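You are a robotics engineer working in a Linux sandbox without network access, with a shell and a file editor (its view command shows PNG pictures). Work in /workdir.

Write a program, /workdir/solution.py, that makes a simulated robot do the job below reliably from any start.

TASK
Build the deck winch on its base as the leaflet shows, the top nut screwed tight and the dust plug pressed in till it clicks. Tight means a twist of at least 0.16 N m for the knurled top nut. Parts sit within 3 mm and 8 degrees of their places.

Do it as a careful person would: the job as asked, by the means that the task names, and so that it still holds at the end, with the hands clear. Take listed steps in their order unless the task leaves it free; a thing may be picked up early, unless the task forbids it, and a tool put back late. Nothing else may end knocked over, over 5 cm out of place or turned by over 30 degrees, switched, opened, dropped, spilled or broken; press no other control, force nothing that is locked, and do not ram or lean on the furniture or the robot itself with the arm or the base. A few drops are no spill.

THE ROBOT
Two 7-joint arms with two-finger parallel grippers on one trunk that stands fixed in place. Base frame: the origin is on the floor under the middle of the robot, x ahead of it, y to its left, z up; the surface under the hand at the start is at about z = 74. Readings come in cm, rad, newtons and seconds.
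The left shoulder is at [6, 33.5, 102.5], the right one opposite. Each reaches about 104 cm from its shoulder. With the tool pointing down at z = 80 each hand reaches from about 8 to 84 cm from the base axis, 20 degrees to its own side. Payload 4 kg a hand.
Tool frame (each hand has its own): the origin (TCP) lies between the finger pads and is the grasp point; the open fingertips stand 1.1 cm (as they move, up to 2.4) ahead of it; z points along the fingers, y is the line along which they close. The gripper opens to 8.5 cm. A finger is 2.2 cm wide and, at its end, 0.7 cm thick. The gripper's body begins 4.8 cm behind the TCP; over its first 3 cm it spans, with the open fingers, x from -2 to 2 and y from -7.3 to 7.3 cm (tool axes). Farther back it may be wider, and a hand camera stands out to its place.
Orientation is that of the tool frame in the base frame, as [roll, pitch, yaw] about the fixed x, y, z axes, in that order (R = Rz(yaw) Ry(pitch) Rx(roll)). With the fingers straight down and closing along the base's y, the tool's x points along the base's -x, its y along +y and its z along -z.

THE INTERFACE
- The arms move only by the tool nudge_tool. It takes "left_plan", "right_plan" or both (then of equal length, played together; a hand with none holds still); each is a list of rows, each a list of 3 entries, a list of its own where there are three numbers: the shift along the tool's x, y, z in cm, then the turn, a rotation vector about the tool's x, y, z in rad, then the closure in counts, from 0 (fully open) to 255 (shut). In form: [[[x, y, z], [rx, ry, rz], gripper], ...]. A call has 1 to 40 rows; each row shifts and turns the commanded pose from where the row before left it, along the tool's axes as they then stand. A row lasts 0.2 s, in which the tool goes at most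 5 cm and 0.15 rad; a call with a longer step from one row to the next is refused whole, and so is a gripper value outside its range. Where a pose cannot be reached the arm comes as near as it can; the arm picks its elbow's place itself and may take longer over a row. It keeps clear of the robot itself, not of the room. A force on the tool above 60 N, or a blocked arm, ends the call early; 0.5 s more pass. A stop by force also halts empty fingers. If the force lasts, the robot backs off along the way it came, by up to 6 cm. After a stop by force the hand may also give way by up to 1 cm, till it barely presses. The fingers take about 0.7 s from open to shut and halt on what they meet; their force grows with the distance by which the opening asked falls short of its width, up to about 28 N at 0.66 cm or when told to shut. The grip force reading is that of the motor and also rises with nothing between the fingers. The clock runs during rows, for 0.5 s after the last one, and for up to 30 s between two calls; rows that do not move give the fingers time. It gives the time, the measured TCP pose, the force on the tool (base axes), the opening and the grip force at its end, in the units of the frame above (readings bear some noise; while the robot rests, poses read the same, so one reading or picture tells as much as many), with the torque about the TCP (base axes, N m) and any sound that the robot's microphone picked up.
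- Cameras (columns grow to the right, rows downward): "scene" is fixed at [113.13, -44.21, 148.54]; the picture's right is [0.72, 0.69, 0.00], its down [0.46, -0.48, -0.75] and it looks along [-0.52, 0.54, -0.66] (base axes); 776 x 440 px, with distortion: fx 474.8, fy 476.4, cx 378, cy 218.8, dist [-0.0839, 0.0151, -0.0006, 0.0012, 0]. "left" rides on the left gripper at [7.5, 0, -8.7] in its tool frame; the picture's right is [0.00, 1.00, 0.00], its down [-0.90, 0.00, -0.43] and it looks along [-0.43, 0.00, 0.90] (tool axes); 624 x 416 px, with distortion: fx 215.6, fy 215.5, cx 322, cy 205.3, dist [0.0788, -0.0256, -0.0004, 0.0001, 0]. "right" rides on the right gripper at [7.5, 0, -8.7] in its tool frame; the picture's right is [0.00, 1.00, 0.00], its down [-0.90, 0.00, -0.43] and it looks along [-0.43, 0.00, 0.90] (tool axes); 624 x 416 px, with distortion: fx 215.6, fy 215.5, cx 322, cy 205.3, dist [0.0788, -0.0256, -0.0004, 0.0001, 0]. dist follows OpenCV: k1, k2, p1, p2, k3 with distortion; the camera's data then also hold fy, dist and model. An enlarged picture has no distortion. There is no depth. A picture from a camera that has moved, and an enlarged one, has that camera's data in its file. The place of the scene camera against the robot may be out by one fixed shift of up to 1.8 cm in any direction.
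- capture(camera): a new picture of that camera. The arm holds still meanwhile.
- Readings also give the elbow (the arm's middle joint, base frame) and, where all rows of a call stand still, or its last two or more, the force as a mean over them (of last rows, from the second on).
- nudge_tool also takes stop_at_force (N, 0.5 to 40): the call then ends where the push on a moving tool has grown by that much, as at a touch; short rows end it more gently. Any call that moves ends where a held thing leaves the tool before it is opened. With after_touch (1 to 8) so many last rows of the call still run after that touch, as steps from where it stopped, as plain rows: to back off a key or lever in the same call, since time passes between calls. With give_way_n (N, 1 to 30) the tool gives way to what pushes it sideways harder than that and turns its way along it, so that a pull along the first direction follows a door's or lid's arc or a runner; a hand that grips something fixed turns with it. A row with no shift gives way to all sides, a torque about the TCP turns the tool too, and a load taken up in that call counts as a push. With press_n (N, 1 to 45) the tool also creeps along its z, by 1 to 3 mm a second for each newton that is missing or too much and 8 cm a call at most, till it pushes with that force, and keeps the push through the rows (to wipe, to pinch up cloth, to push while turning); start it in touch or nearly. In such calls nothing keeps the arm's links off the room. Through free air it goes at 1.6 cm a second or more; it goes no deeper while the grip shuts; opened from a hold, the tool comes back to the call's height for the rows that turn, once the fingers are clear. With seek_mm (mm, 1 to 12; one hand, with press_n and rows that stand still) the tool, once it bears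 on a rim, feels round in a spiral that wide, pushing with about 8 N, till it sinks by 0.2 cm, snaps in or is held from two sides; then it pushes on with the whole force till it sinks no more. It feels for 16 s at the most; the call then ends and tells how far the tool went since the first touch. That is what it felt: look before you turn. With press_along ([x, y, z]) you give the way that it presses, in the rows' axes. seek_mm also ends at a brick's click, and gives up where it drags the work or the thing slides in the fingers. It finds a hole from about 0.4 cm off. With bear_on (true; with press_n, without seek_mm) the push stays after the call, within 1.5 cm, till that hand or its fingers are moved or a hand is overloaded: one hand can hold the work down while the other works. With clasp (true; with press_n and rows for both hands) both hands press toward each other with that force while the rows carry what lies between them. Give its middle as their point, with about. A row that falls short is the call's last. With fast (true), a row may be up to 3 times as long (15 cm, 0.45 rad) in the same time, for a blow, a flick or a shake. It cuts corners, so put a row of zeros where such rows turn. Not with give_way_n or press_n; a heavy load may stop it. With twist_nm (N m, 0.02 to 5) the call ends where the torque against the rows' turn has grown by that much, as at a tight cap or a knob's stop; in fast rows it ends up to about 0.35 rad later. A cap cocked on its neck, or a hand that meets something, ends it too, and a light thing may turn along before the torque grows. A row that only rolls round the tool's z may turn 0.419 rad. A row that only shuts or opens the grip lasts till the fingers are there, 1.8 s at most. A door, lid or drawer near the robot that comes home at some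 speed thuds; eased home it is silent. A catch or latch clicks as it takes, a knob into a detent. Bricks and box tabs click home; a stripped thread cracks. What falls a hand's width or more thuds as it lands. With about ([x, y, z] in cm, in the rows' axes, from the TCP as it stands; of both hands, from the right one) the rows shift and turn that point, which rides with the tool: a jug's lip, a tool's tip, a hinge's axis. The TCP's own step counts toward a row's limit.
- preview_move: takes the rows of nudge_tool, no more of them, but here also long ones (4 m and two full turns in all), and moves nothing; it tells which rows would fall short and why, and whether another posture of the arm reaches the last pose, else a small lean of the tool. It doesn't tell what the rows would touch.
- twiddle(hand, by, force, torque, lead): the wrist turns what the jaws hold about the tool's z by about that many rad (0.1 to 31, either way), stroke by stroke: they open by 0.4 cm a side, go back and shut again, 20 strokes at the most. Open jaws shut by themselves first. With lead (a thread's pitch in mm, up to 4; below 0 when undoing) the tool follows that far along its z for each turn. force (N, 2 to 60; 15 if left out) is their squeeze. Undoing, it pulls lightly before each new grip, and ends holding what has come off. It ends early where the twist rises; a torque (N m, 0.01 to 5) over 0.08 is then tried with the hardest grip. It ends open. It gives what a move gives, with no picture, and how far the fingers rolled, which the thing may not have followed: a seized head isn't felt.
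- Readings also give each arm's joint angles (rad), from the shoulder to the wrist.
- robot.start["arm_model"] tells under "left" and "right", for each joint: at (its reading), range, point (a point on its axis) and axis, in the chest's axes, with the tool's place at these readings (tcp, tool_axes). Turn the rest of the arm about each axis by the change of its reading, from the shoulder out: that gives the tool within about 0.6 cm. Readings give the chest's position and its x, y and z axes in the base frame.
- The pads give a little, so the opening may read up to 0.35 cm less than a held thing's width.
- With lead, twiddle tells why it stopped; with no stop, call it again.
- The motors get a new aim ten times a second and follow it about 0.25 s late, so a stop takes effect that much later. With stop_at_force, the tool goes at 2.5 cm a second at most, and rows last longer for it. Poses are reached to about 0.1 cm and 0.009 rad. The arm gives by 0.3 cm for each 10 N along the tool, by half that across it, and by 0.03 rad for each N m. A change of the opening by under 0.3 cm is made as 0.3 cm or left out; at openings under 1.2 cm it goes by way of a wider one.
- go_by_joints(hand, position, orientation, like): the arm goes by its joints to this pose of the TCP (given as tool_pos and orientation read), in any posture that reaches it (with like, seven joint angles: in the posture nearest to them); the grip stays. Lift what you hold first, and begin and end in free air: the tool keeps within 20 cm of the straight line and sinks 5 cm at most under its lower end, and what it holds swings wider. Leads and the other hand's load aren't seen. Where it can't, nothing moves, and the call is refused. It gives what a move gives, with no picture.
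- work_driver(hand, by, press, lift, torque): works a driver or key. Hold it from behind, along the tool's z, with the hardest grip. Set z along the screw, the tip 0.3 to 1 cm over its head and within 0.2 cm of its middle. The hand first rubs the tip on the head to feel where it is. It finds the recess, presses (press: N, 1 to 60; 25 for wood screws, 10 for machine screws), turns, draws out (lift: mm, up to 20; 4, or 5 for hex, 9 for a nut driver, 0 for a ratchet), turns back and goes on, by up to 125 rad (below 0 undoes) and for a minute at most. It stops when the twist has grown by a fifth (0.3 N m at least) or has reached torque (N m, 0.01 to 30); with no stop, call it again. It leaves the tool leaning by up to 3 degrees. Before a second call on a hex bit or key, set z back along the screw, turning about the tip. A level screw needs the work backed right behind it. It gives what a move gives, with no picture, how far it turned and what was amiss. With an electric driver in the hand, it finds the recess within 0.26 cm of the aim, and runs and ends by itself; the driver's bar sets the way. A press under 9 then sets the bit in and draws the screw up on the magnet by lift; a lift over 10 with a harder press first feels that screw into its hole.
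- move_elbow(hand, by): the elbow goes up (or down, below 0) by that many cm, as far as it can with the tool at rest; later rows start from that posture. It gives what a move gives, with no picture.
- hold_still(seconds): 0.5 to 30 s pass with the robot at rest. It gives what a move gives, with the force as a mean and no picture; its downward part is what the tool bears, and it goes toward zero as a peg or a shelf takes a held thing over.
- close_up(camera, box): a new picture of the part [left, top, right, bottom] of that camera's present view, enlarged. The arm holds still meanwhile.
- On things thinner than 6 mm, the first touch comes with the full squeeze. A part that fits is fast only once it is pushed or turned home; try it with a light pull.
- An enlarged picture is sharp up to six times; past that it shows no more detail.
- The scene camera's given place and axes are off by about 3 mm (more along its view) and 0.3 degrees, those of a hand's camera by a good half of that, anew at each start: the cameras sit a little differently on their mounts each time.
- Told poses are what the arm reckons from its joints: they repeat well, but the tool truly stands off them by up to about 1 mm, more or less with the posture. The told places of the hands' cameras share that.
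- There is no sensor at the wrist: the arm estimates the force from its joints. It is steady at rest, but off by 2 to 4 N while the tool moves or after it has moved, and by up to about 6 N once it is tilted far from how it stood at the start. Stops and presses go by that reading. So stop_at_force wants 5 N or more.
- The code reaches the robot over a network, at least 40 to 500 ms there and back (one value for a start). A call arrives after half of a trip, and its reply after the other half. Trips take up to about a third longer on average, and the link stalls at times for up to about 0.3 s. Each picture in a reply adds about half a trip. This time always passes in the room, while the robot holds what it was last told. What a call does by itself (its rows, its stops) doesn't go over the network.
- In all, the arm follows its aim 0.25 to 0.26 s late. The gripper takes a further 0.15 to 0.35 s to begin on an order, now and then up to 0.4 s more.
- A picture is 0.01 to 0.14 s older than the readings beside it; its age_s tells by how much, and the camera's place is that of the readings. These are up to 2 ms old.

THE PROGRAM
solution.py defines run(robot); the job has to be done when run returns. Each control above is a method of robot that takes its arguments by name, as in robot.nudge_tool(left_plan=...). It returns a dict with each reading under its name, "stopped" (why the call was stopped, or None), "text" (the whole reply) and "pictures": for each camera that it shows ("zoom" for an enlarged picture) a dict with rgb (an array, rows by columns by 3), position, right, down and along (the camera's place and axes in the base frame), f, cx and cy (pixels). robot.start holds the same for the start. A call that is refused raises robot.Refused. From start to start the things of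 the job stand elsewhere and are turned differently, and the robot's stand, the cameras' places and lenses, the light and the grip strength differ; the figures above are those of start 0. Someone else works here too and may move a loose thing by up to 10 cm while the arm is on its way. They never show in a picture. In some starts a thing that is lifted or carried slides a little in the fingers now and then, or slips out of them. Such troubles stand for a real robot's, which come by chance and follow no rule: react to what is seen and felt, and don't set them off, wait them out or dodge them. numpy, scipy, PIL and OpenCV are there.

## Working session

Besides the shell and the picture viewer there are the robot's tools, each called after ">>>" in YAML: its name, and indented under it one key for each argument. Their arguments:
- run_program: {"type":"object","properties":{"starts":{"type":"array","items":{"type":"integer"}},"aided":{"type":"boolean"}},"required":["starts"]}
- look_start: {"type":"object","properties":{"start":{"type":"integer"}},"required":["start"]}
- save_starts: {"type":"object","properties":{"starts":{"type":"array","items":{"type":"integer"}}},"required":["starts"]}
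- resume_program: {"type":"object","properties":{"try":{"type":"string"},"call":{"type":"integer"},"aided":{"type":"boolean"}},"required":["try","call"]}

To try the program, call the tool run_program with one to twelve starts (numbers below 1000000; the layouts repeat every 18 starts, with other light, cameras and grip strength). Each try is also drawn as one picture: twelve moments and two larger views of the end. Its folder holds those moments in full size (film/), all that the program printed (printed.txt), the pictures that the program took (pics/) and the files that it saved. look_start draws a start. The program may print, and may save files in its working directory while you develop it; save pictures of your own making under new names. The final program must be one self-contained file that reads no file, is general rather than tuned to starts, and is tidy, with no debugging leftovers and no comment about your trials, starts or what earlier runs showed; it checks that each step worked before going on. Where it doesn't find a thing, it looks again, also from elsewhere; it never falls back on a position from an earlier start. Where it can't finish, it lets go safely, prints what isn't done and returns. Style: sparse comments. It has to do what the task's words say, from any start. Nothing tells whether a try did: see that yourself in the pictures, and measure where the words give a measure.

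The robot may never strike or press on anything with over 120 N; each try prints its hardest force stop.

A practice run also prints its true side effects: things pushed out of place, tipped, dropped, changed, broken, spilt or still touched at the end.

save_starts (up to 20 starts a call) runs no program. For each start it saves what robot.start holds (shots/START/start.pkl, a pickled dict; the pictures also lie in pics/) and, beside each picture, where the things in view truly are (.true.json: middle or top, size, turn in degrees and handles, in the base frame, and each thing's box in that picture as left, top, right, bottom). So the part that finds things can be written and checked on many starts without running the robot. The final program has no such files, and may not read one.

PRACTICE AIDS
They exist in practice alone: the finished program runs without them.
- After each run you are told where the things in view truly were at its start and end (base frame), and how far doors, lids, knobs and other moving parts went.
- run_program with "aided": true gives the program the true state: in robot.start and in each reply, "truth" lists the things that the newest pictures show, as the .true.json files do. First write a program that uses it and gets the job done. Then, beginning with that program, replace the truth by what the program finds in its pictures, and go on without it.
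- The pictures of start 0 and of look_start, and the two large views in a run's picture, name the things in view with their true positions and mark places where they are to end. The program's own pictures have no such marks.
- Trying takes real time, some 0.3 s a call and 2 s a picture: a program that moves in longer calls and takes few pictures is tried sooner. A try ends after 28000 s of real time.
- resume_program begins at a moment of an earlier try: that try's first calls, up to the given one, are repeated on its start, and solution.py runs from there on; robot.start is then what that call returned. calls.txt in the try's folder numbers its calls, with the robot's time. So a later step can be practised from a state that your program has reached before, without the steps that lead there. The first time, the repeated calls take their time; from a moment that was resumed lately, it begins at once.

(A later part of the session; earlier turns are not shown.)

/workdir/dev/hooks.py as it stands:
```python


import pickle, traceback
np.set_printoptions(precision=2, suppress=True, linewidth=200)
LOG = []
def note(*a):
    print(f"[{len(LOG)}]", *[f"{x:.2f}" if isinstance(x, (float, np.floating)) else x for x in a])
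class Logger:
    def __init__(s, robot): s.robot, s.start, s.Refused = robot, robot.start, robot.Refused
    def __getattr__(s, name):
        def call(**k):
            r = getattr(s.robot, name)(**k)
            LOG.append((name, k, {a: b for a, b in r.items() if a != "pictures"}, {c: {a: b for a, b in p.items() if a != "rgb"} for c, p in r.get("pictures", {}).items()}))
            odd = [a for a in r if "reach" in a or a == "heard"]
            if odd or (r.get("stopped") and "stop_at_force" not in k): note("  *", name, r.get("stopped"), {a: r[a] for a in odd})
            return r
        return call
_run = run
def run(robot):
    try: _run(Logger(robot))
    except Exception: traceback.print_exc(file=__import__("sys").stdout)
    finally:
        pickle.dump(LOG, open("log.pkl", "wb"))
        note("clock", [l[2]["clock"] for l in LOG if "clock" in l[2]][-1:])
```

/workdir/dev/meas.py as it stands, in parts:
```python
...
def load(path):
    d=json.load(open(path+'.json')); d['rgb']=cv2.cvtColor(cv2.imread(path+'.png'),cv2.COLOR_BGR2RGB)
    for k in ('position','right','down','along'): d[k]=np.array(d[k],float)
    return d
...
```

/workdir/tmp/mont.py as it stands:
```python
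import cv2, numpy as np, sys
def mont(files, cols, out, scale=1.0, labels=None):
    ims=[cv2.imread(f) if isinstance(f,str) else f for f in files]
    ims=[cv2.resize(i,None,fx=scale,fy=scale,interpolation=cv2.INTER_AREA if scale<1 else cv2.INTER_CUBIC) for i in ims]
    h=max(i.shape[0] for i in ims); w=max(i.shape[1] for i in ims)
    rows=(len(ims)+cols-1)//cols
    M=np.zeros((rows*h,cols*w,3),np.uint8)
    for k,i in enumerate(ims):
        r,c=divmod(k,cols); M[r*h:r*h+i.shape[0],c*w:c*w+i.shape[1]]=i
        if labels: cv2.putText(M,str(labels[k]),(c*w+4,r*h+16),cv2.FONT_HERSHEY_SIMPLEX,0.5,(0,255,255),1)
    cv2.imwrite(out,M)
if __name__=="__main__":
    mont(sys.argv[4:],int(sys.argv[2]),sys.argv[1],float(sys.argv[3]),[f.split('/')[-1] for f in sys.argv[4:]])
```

>>> run_program:
  starts: [1]
  aided: true

```text
start 1: the program ran to its end; ended at 583 s after 248 calls; force stops 0; side effects: none; picture: runs/021_start1/film.png
truly, at the start (base frame, cm): gear pin middle [67.4, 7.1, 75.2], turned -122.0 degrees; winch gear middle [66.3, -15.3, 74.6], turned -136.0 degrees; roller bearing middle [71.8, 28.9, 74.9], turned -172.0 degrees; gear pin middle [49.4, -5.2, 75.2], turned -32.0 degrees; winch gear middle [72.5, 5.5, 74.6], turned -144.0 degrees; roller bearing middle [68.0, -5.7, 74.9], turned -160.0 degrees; thrust washer middle [59.0, 23.0, 75.0], turned -90.0 degrees; bearing spacer middle [45.4, -15.6, 74.6], turned 53.0 degrees; winch drum middle [57.9, -34.4, 77.5], turned 55.0 degrees; drive shaft middle [57.8, -20.2, 77.2], turned -118.0 degrees; knurled top nut middle [62.5, 10.2, 74.7], turned 99.0 degrees; dust plug middle [44.5, -5.8, 74.9], turned -7.0 degrees; winch leaflet middle [89.8, -19.1, 87.3], turned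 -84.0 degrees
truly, at the end (base frame, cm): gear pin middle [57.0, -4.0, 77.0], turned -123.0 degrees; winch gear middle [57.0, -4.0, 77.3], turned -166.0 degrees; roller bearing middle [57.0, -7.0, 79.6], turned -172.0 degrees; gear pin middle [57.0, -10.1, 77.0], turned 42.0 degrees; winch gear middle [57.0, -10.1, 77.3], turned -109.0 degrees; roller bearing middle [57.0, -7.0, 82.6], turned -160.0 degrees; thrust washer middle [57.0, -7.0, 78.5], turned -165.0 degrees; bearing spacer middle [57.0, -7.0, 81.1], turned 52.0 degrees; winch drum middle [57.1, -7.0, 80.3], turned 55.0 degrees; drive shaft middle [57.0, -7.0, 83.0], turned -118.0 degrees; knurled top nut middle [57.0, -7.0, 84.6], turned 103.0 degrees; dust plug middle [57.0, -7.0, 86.3], turned -7.0 degrees
  hold [ 0.01  0.   -0.03]
[180]  base [ 0.02 -0.   -0.07] 0.50
[181]  aim [-0.07  0.02 -0.01] -0.00
[182]  aim [ 0.02  0.04 -0.04] 0.23
[183]  sink [-0.    0.03  0.03] True [1.2, -0.5, 1.5] 2.20
[186]  check [ 0.04  0.   -0.03] 0.68
[186] take drum right [ 57.85 -34.43  74.06] cost 0.30 offset [0.   0.   6.45] tilt 0.00 yaws -30.00 -30.00
[188]  look [-0.01  0.05  0.  ] 0.66
[190]  down [ 0.04 -0.03  0.03  0.   -0.  ] False [0.1, -0.3, 0.9]
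[191]  shut 5.76 [ 0.06 -0.01  0.08  0.   -0.  ] [1.1, 0.1, 0.8]
[196]  hold [ 0.06  0.01 -0.06] 0.16 0.73
[196]  hold [ 0.07  0.01 -0.06]
[196]  base [-0.01  0.03  0.  ] 0.81
[197]  aim [ 0.02 -0.05  0.05] -0.34
[198]  aim [-0.01  0.07  0.01] 0.34
[199]  aim [ 0.05 -0.04 -0.02] -0.29
[200]  sink [ 0.07 -0.02 -0.03] True [0.6, -0.6, -0.5] 5.76
[203]  check [ 0.1   0.03 -0.05] 0.70
[203] take top nut left [62.54 10.17 74.06] cost 0.96 offset [0.   0.   2.45] tilt 0.00 yaws 60.00 60.00
[208]  look [-0.07 -0.    0.  ] 0.70
[210]  down [ 0.04  0.01 -0.01  0.   -0.  ] False [1.7, -1.4, 0.8]
[211]  shut 4.43 [ 0.05  0.01  0.    0.   -0.  ] [1.8, -1.7, 1.1]
[216]  hold [ 0.01  0.   -0.03] 0.16 0.62
[216]  hold [ 0.02  0.   -0.04]
[216]  base [ 0.09  0.03 -0.08] 0.45
[217]  aim [-0.03 -0.   -0.  ] 0.23
[218]  sink [-0.06 -0.02  0.02] True [0.6, -0.1, 1.4] 4.36
[223]  over nut left [ 0.01 -0.02 -0.01  0.    0.01]
[224]  twiddle 12.01 None [56.95 -7.05 86.71 -0.22  0.  ] None
[225]   * twiddle the twist at the wrist rose to the torque asked for {}
[225]  twiddle 18.87 the twist at the wrist rose to the torque asked for [56.97 -7.06 86.54  2.27 -0.  ] None
[227]  check [ 0.02 -0.02 -0.07] 0.67
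[227] take dust plug right [44.44 -5.87 74.06] cost 0.50 offset [0.   0.   3.31] tilt 0.00 yaws -60.00 -60.00
[231]  look [0.03 0.1  0.  ] 0.70
[233]  down [ 0.06 -0.06  0.05 -0.    0.  ] False [0.8, 0.1, 0.3]
[234]  shut 2.48 [ 0.06 -0.06  0.07 -0.    0.  ] [0.9, 0.2, 0.6]
[239]  hold [ 0.    0.01 -0.02] 0.38 0.55
[239]  hold [ 0.03  0.01 -0.05]
[239]  base [-0.02  0.09  0.09] 0.53
[240]  aim [ 0.1  -0.06 -0.04] 0.00
[241]  aim [-0.01 -0.   -0.  ] -0.29
[242]  sink [-0.03 -0.   -0.09] True [0.5, -1.9, 2.0] 2.48
[243]   * nudge_tool stopped in row 8 (right hand): the force on the tool changed by as much as was asked; the commanded pose now lies on the row's line, as far along as the tool got {'heard': 'snap'}
[243]  press [56.97 -6.95 85.45] [0.7, -0.6, 1.0] snap
[246]  check [ 0.    0.08 -0.13] 0.58
The winch is built.
[248] clock [582.6]
```

```bash
cd /workdir; cat runs/021_start1/printed.txt | cut -c1-190 | head -150
```

```text
[4] calibrate left [-0.09 -0.2  -0.07] 0.68
[18] calibrate right [-0.24  0.    0.12] 0.69
[30] survey [56.96 -7.07 74.03] [('drum', [57.8, -34.4, 74.0]), ('top nut', [62.5, 10.2, 74.0]), ('thrust washer', [58.9, 22.9, 74.8]), ('roller bearing', [68.0, -5.7, 74.0]), ('roller beari
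[32] gauge [56.98 -7.02 74.06] [ 0.  0. -0.] 0.80
[32] take gear pin left [67.47  7.11 74.06] cost 2.86 offset [0.51 0.   3.79] tilt 12.00 yaws 90.00 90.00
[36]  look [-0.03  0.03  0.  ] 0.67
[38]  down [-0.02  0.01  0.06 -0.    0.  ] False [-0.8, -1.0, 2.0]
[39]  shut 0.79 [-0.    0.02  0.07  0.01 -0.  ] [-1.4, -1.7, 2.4]
[44]  hold [-0.   -0.12  0.  ] -0.00 0.12
[44]  base [-0.01 -0.03 -0.04] 0.62
[45]  aim [-0.01 -0.03  0.01] -0.00
[46]  sink [-0.01  0.01  0.14] True [1.0, -1.4, 1.2] 0.79
[49]  check [0. 0. 0.] 0.00
[49] take gear pin right [49.39 -5.24 74.06] cost 5.38 offset [1.19 0.   3.85] tilt 12.00 yaws -180.00 -105.00
[54]  look [0.07 0.03 0.  ] 0.72
[56]  down [ 0.03  0.04  0.03  0.   -0.  ] False [-0.1, -0.1, 1.2]
[57]  shut 0.79 [ 0.04  0.05  0.04  0.   -0.  ] [0.0, 0.1, 1.5]
[62]  hold [-0.01  0.01 -0.  ] 0.15 0.41
[62]  hold [-0.    0.01 -0.  ]
[62]  base [ 0.05  0.01 -0.02] 0.63
[63]  aim [ 0.02 -0.03  0.02] -0.17
[64]  sink [ 0.   -0.    0.16] True [0.3, -0.3, 1.6] 0.79
[67]  check [ 0.09 -0.    0.17] 0.70
[67] take gear right [ 66.35 -15.3   74.06] cost 2.08 offset [-0.5   0.    2.79] tilt -12.00 yaws -60.00 -90.00
[70]  look [-0.07  0.    0.  ] 0.43
[72]  down [-0.03 -0.01  0.    0.01  0.  ] False [0.7, -0.7, 1.0]
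[73]  shut 2.74 [-0.02 -0.01  0.03  0.01  0.  ] [0.4, -0.9, 1.0]
[78]  hold [ 0.02  0.01 -0.02] 0.10 0.39
[78]  hold [ 0.03  0.01 -0.03]
[78]  base [ 0.01 -0.01 -0.03] 0.58
[79]  aim [-0.01  0.06 -0.  ] 0.46
[80]  aim [-0.03 -0.03 -0.04] -0.11
[81]  sink [0.02 0.02 0.  ] False [-0.2, -0.5, 5.1] 2.74
[84]  check [ 0.01 -0.04 -0.04] 0.37
[84] take gear right [72.57  5.56 74.06] cost 3.41 offset [0.97 0.   2.83] tilt 24.00 yaws -120.00 -90.00
[87]  look [-0.05 -0.04  0.  ] 0.49
[89]  down [ 0.    0.06  0.08 -0.    0.  ] False [0.3, -0.2, 1.2]
[90]  shut 2.77 [-0.01  0.05  0.05 -0.   -0.  ] [-0.1, 0.9, 1.5]
[95]  hold [-0.03  0.01 -0.02] 0.06 0.40
[95]  hold [-0.03  0.01 -0.02]
[95]  base [ 0.02  0.   -0.03] 0.59
[96]  aim [ 0.02 -0.03  0.02] 0.29
[97]  sink [0.06 0.01 0.05] True [0.7, -0.8, 2.6] 2.77
[100]  check [ 0.05  0.01 -0.05] 0.32
[100] take thrust washer left [58.94 22.89 74.86] cost 2.85 offset [-0.   -0.    1.91] tilt 0.00 yaws 180.00 105.00
[105]  look [0.11 0.08 0.  ] 0.63
[107]  down [0.04 0.   0.04 0.   0.  ] False [1.0, -0.7, 1.8]
[108]  shut 4.39 [0.04 0.01 0.07 0.   0.  ] [0.9, -0.7, 1.9]
[113]  hold [ 0.02 -0.    0.  ] -0.31 0.57
[113]  hold [ 0.01 -0.    0.02]
[113]  base [ 0.03 -0.02 -0.04] 0.63
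[114]  aim [-0.    0.02 -0.05] 0.00
[115]  sink [ 0.04 -0.    0.03] False [0.1, 0.4, 6.9] 4.39
[118]  check [ 0.01 -0.01  0.  ] 0.57
[118] take roller bearing left [71.9  28.98 74.06] cost 0.66 offset [0.   0.   2.67] tilt 0.00 yaws 105.00 105.00
[121]  look [-0.04 -0.09  0.  ] 0.56
[123]  down [ 0.01 -0.01  0.06 -0.    0.  ] False [1.1, -0.2, 1.9]
[124]  shut 3.56 [ 0.02  0.04  0.07 -0.   -0.  ] [0.4, 0.2, 2.4]
[129]  hold [0.04 0.   0.  ] 1.05 0.46
[129]  hold [ 0.06  0.   -0.01]
[129]  base [ 0.03 -0.01 -0.06] 0.58
[130]  aim [-0.01  0.06 -0.07] 0.00
[131]  aim [-0.01 -0.05  0.05] 0.17
[132]  sink [ 0.03 -0.04  0.04] False [-0.5, -0.6, 5.7] 3.56
[135]  check [ 0.03 -0.03 -0.03] 0.49
[135] take bearing spacer right [ 45.35 -15.63  74.06] cost 0.38 offset [0.   0.   2.58] tilt 0.00 yaws -30.00 -30.00
[140]  look [-0.02  0.02  0.  ] 0.65
[142]  down [ 0.05  0.04  0.    0.   -0.  ] False [0.1, -0.1, 0.7]
[143]  shut 3.49 [ 0.06  0.04  0.02  0.   -0.  ] [0.1, -0.1, 0.7]
[148]  hold [ 0.06  0.01 -0.05] 0.39 0.61
[148]  hold [ 0.08  0.01 -0.07]
[148]  base [ 0.01  0.03 -0.04] 0.43
[149]  aim [ 0.01  0.04 -0.05] -0.40
[150]  sink [ 0.07 -0.01 -0.05] False [-0.5, 0.0, 4.1] 3.49
[153]  check [ 0.05  0.05 -0.08] 0.64
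[153] take roller bearing right [68.02 -5.68 74.06] cost 0.41 offset [-0.14  0.    2.69] tilt -12.00 yaws -30.00 -30.00
[156]  look [-0.08  0.03  0.  ] 0.50
[158]  down [-0.09  0.02  0.   -0.   -0.  ] False [-0.4, 1.2, 1.6]
[159]  shut 3.53 [-0.09  0.03  0.02 -0.   -0.  ] [-0.3, 1.2, 1.5]
[164]  hold [-0.07  0.01  0.03] 0.80 0.49
[164]  hold [-0.02  0.01 -0.  ]
[164]  base [ 0.03  0.05 -0.02] 0.49
[165]  aim [-0.04  0.02  0.01] -0.46
[166]  sink [-0.02 -0.03 -0.02] False [-0.2, -0.9, 6.2] 3.53
[169]  check [ 0.02 -0.   -0.04] 0.50
[169] take drive shaft right [ 57.81 -20.24  74.06] cost 0.00 offset [0.   0.   7.63] tilt 0.00 yaws -30.00 -30.00
[172]  look [-0.07  0.    0.  ] 0.60
[174]  down [ 0.05  0.05 -0.04  0.   -0.01] False [0.1, -0.3, 1.9]
[175]  shut 2.20 [ 0.05  0.05 -0.02 -0.01 -0.01] [0.2, 0.3, 2.1]
[180]  hold [ 0.01  0.   -0.03] 0.09 0.62
[180]  hold [ 0.01  0.   -0.03]
[180]  base [ 0.02 -0.   -0.07] 0.50
[181]  aim [-0.07  0.02 -0.01] -0.00
[182]  aim [ 0.02  0.04 -0.04] 0.23
[183]  sink [-0.    0.03  0.03] True [1.2, -0.5, 1.5] 2.20
[186]  check [ 0.04  0.   -0.03] 0.68
[186] take drum right [ 57.85 -34.43  74.06] cost 0.30 offset [0.   0.   6.45] tilt 0.00 yaws -30.00 -30.00
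[188]  look [-0.01  0.05  0.  ] 0.66
[190]  down [ 0.04 -0.03  0.03  0.   -0.  ] False [0.1, -0.3, 0.9]
[191]  shut 5.76 [ 0.06 -0.01  0.08  0.   -0.  ] [1.1, 0.1, 0.8]
[196]  hold [ 0.06  0.01 -0.06] 0.16 0.73
[196]  hold [ 0.07  0.01 -0.06]
[196]  base [-0.01  0.03  0.  ] 0.81
[197]  aim [ 0.02 -0.05  0.05] -0.34
[198]  aim [-0.01  0.07  0.01] 0.34
[199]  aim [ 0.05 -0.04 -0.02] -0.29
[200]  sink [ 0.07 -0.02 -0.03] True [0.6, -0.6, -0.5] 5.76
[203]  check [ 0.1   0.03 -0.05] 0.70
[203] take top nut left [62.54 10.17 74.06] cost 0.96 offset [0.   0.   2.45] tilt 0.00 yaws 60.00 60.00
[208]  look [-0.07 -0.    0.  ] 0.70
[210]  down [ 0.04  0.01 -0.01  0.   -0.  ] False [1.7, -1.4, 0.8]
[211]  shut 4.43 [ 0.05  0.01  0.    0.   -0.  ] [1.8, -1.7, 1.1]
[216]  hold [ 0.01  0.   -0.03] 0.16 0.62
[216]  hold [ 0.02  0.   -0.04]
[216]  base [ 0.09  0.03 -0.08] 0.45
[217]  aim [-0.03 -0.   -0.  ] 0.23
[218]  sink [-0.06 -0.02  0.02] True [0.6, -0.1, 1.4] 4.36
[223]  over nut left [ 0.01 -0.02 -0.01  0.    0.01]
[224]  twiddle 12.01 None [56.95 -7.05 86.71 -0.22  0.  ] None
[225]   * twiddle the twist at the wrist rose to the torque asked for {}
[225]  twiddle 18.87 the twist at the wrist rose to the torque asked for [56.97 -7.06 86.54  2.27 -0.  ] None
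[227]  check [ 0.02 -0.02 -0.07] 0.67
[227] take dust plug right [44.44 -5.87 74.06] cost 0.50 offset [0.   0.   3.31] tilt 0.00 yaws -60.00 -60.00
[231]  look [0.03 0.1  0.  ] 0.70
[233]  down [ 0.06 -0.06  0.05 -0.    0.  ] False [0.8, 0.1, 0.3]
[234]  shut 2.48 [ 0.06 -0.06  0.07 -0.    0.  ] [0.9, 0.2, 0.6]
[239]  hold [ 0.    0.01 -0.02] 0.38 0.55
[239]  hold [ 0.03  0.01 -0.05]
[239]  base [-0.02  0.09  0.09] 0.53
[240]  aim [ 0.1  -0.06 -0.04] 0.00
[241]  aim [-0.01 -0.   -0.  ] -0.29
[242]  sink [-0.03 -0.   -0.09] True [0.5, -1.9, 2.0] 2.48
[243]   * nudge_tool stopped in row 8 (right hand): the force on the tool changed by as much as was asked; the commanded pose now lies on the row's line, as far along as the tool got {'heard
[243]  press [56.97 -6.95 85.45] [0.7, -0.6, 1.0] snap
[246]  check [ 0.    0.08 -0.13] 0.58
The winch is built.
[248] clock [582.6]
```

View /workdir/runs/021_start1/film.png

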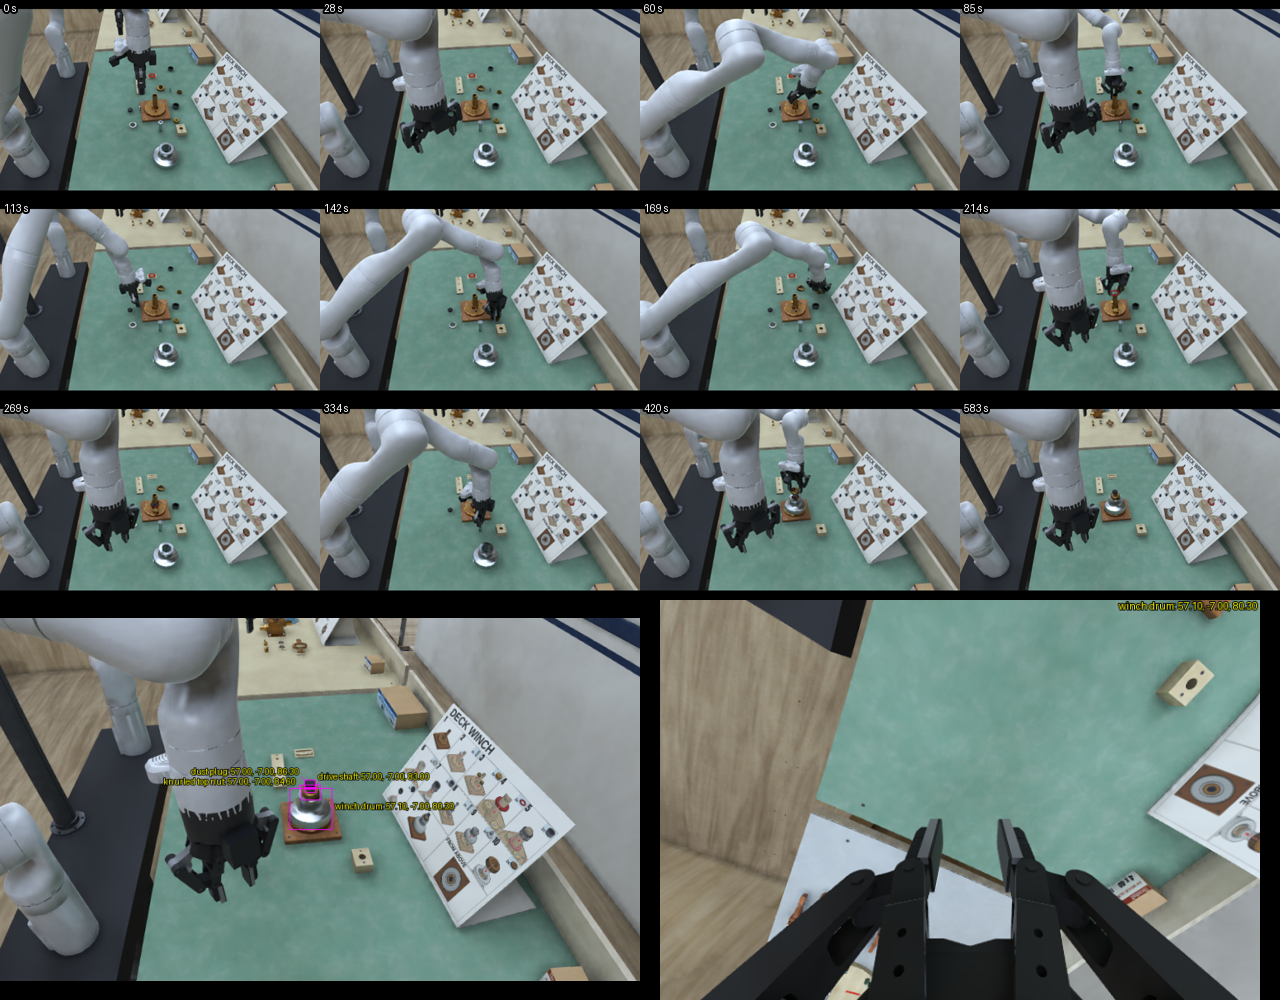

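```bash
cd /workdir
cp solution.py tmp/sol_021.py; head -5 runs/021_start1/calls.txt; ls -la --time-style=full-iso runs/021_start1/ | head; ls -l --time-style=full-iso runs/021_start1/pics | awk '{print $7,$9}' | grep png | cut -c1-8,19- | tr '\n' ' '; python3 - <<'E'
import pickle
L=pickle.load(open('/workdir/runs/021_start1/log.pkl','rb')); t=0; out=[]
for i,(n,k,r,p) in enumerate(L):
    if 'clock' in r:
        rows=len(k.get('left_plan',k.get('right_plan',[])))
        out.append(f"{i}:{rows}{'f' if 'stop_at_force' in k else ''}={r['clock']-t:.1f}"); t=r['clock']
    else: out.append('P')
print(' '.join(out))
E
```

```text
1 2.8 s nudge_tool
2 5.5 s nudge_tool
3 8.1 s nudge_tool
4 8.3 s close_up
5 8.6 s capture
total 2508
drwxr-xr-x  4 agent agent    4096 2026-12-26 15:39:47.293824982 +0000 .
drwxr-xr-x 37 agent agent    4096 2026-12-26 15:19:32.913773762 +0000 ..
-rw-r--r--  1 agent agent    5415 1970-01-01 00:00:00.000000000 +0000 calls.txt
drwxr-xr-x  2 agent agent    4096 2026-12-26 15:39:47.217824979 +0000 film
-rw-r--r--  1 agent agent 1506540 1970-01-01 00:00:00.000000000 +0000 film.png
-rw-r--r--  1 agent agent  962103 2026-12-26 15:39:12.857823530 +0000 log.pkl
drwxr-xr-x  2 agent agent    4096 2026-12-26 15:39:05.061823201 +0000 pics
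-rw-r--r--  1 agent agent    7629 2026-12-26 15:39:12.861823530 +0000 printed.txt
-rw-r--r--  1 agent agent   64391 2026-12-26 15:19:32.920043400 +0000 solution.py
00:00:00 000_left.png 00:00:00 000_right.png 00:00:00 000_scene.png 00:00:00 005_zoom.png 00:00:00 006_left.png 00:00:00 007_zoom.png 00:00:00 010_left.png 00:00:00 011_zoom.png 00:00:00 014_left.png 00:00:00 015_zoom.png 00:00:00 017_left.png 00:00:00 018_zoom.png 00:00:00 022_zoom.png 00:00:00 023_right.png 00:00:00 024_zoom.png 00:00:00 027_right.png 00:00:00 028_zoom.png 00:00:00 031_right.png 00:00:00 032_zoom.png 00:00:00 034_right.png 00:00:00 035_zoom.png 00:00:00 040_zoom.png 00:00:00 045_zoom.png 00:00:00 056_zoom.png 00:00:00 062_zoom.png 00:00:00 069_zoom.png 00:00:00 079_zoom.png 00:00:00 085_zoom.png 00:00:00 089_zoom.png 00:00:00 098_zoom.png 00:00:00 106_zoom.png 00:00:00 109_zoom.png 00:00:00 119_zoom.png 00:00:00 124_zoom.png 00:00:00 131_zoom.png 00:00:00 140_zoom.png 00:00:00 146_zoom.png 00:00:00 149_zoom.png 00:00:00 158_zoom.png 00:00:00 165_zoom.png 00:00:00 171_zoom.png 00:00:00 180_zoom.png 00:00:00 185_zoom.png 00:00:00 189_zoom.png 00:00:00 198_zoom.png 00:00:00 203_zoom.png 00:00:00 206_zoom.png 00:00:00 215_zoom.png 00:00:00 222_zoom.png 00:00:00 224_zoom.png 00:00:00 233_zoom.png 00:00:00 240_zoom.png 00:00:00 246_zoom.png 00:00:00 254_zoom.png 00:00:00 268_zoom.png 00:00:00 272_zoom.png 00:00:00 280_zoom.png 00:00:00 288_zoom.png 0:10=2.8 1:10=2.7 2:10=2.6 P P P 6:12=4.0 P P 9:29=7.0 P P 12:12=3.6 P P 15:18=4.8 16:10=2.8 P P P 20:12=3.9 P P 23:29=7.1 P P 26:12=3.6 P P 29:18=4.8 30:17=10.3 P 32:17=5.0 33:3=1.3 34:18=4.3 P 36:4=1.7 37:8f=2.3 38:1=1.5 39:6=1.9 40:5=1.7 41:12=3.0 42:10=2.7 P 44:6=2.2 45:8f=2.0 46:1=1.2 47:8=2.3 P 49:4=2.0 50:19=4.5 51:3=1.3 52:21=4.9 P 54:4=1.8 55:8f=2.3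 56:1=1.4 57:6=1.9 58:5=1.7 59:19=4.5 60:9=2.5 P 62:6=2.2 63:8f=1.9 64:1=1.3 65:8=2.3 P 67:4=2.3 68:12=3.1 P 70:5=2.0 71:7f=2.1 72:1=1.2 73:6=1.9 74:5=1.7 75:12=3.1 76:9=2.5 P 78:6=2.2 79:6=1.9 80:9f=2.4 81:1=1.7 82:8=2.3 P 84:3=1.9 85:12=3.0 P 87:5=2.0 88:7f=2.1 89:1=1.2 90:6=1.9 91:5=1.7 92:14=3.5 93:9=2.5 P 95:6=2.2 96:9f=2.2 97:1=1.2 98:8=2.3 P 100:3=1.9 101:17=4.1 102:3=1.3 103:21=4.9 P 105:5=2.0 106:6f=1.9 107:1=1.7 108:6=1.9 109:5=1.8 110:19=4.4 111:6=1.9 P 113:6=2.2 114:21f=4.9 115:1=1.7 116:8=2.3 P 118:4=2.4 119:15=3.7 P 121:5=2.0 122:8f=2.2 123:1=1.8 124:6=1.9 125:5=1.7 126:21=4.9 127:6=1.9 P 129:6=2.2 130:6=2.1 131:21f=4.8 132:1=1.7 133:8=2.3 P 135:4=2.2 136:20=4.7 137:3=1.3 138:15=3.7 P 140:5=2.0 141:7f=2.1 142:1=1.7 143:6=1.9 144:5=1.7 145:12=3.1 146:6=1.9 P 148:6=2.3 149:16f=3.9 150:1=1.2 151:8=2.3 P 153:3=1.9 154:8=2.3 P 156:5=2.0 157:8f=2.3 158:1=1.7 159:6=1.9 160:5=1.7 161:10=2.7 162:6=1.9 P 164:6=2.3 165:13f=3.3 166:1=1.7 167:8=2.3 P 169:3=2.0 170:9=2.5 P 172:3=1.5 173:7f=2.1 174:1=1.5 175:6=1.9 176:5=1.7 177:11=2.9 178:6=1.8 P 180:6=2.4 181:6=1.9 182:18f=4.0 183:1=1.1 184:8=2.2 P 186:13=4.0 P 188:3=1.6 189:10f=2.7 190:1=1.9 191:6=1.9 192:5=1.7 193:17=4.1 194:6=1.9 P 196:6=2.3 197:6=1.9 198:6=1.9 199:29f=6.2 200:1=1.3 201:8=2.3 P 203:3=1.9 204:17=4.0 205:3=1.3 206:17=4.1 P 208:5=2.0 209:7f=2.1 210:1=2.0 211:6=1.8 212:5=1.8 213:13=3.2 214:6=1.9 P 216:6=2.4 217:9f=2.4 218:1=1.3 219:8=2.3 220:15=3.7 221:4=1.5 222:7f=2.1 223:0=50.7 224:0=54.2 225:8=2.3 P 227:20=5.4 228:3=1.3 229:17=4.1 P 231:5=1.9 232:7f=2.1 233:1=1.3 234:6=1.9 235:5=1.7 236:11=2.9 237:6=1.8 P 239:6=2.4 240:6=1.9 241:7f=1.7 242:14f=2.3 243:1=1.5 244:8=2.3 P 246:17=4.4 247:3=1.3
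```

```bash
cd /workdir && ls runs/021_start1/pics/*.png | sed -n 22,30p | tr '\n' ' '; python3 tmp/mont.py tmp/a.png 3 0.8 $(ls runs/021_start1/pics/*.png | sed -n 22,30p)
```

```text
runs/021_start1/pics/040_zoom.png runs/021_start1/pics/045_zoom.png runs/021_start1/pics/056_zoom.png runs/021_start1/pics/062_zoom.png runs/021_start1/pics/069_zoom.png runs/021_start1/pics/079_zoom.png runs/021_start1/pics/085_zoom.png runs/021_start1/pics/089_zoom.png runs/021_start1/pics/098_zoom.png 
```

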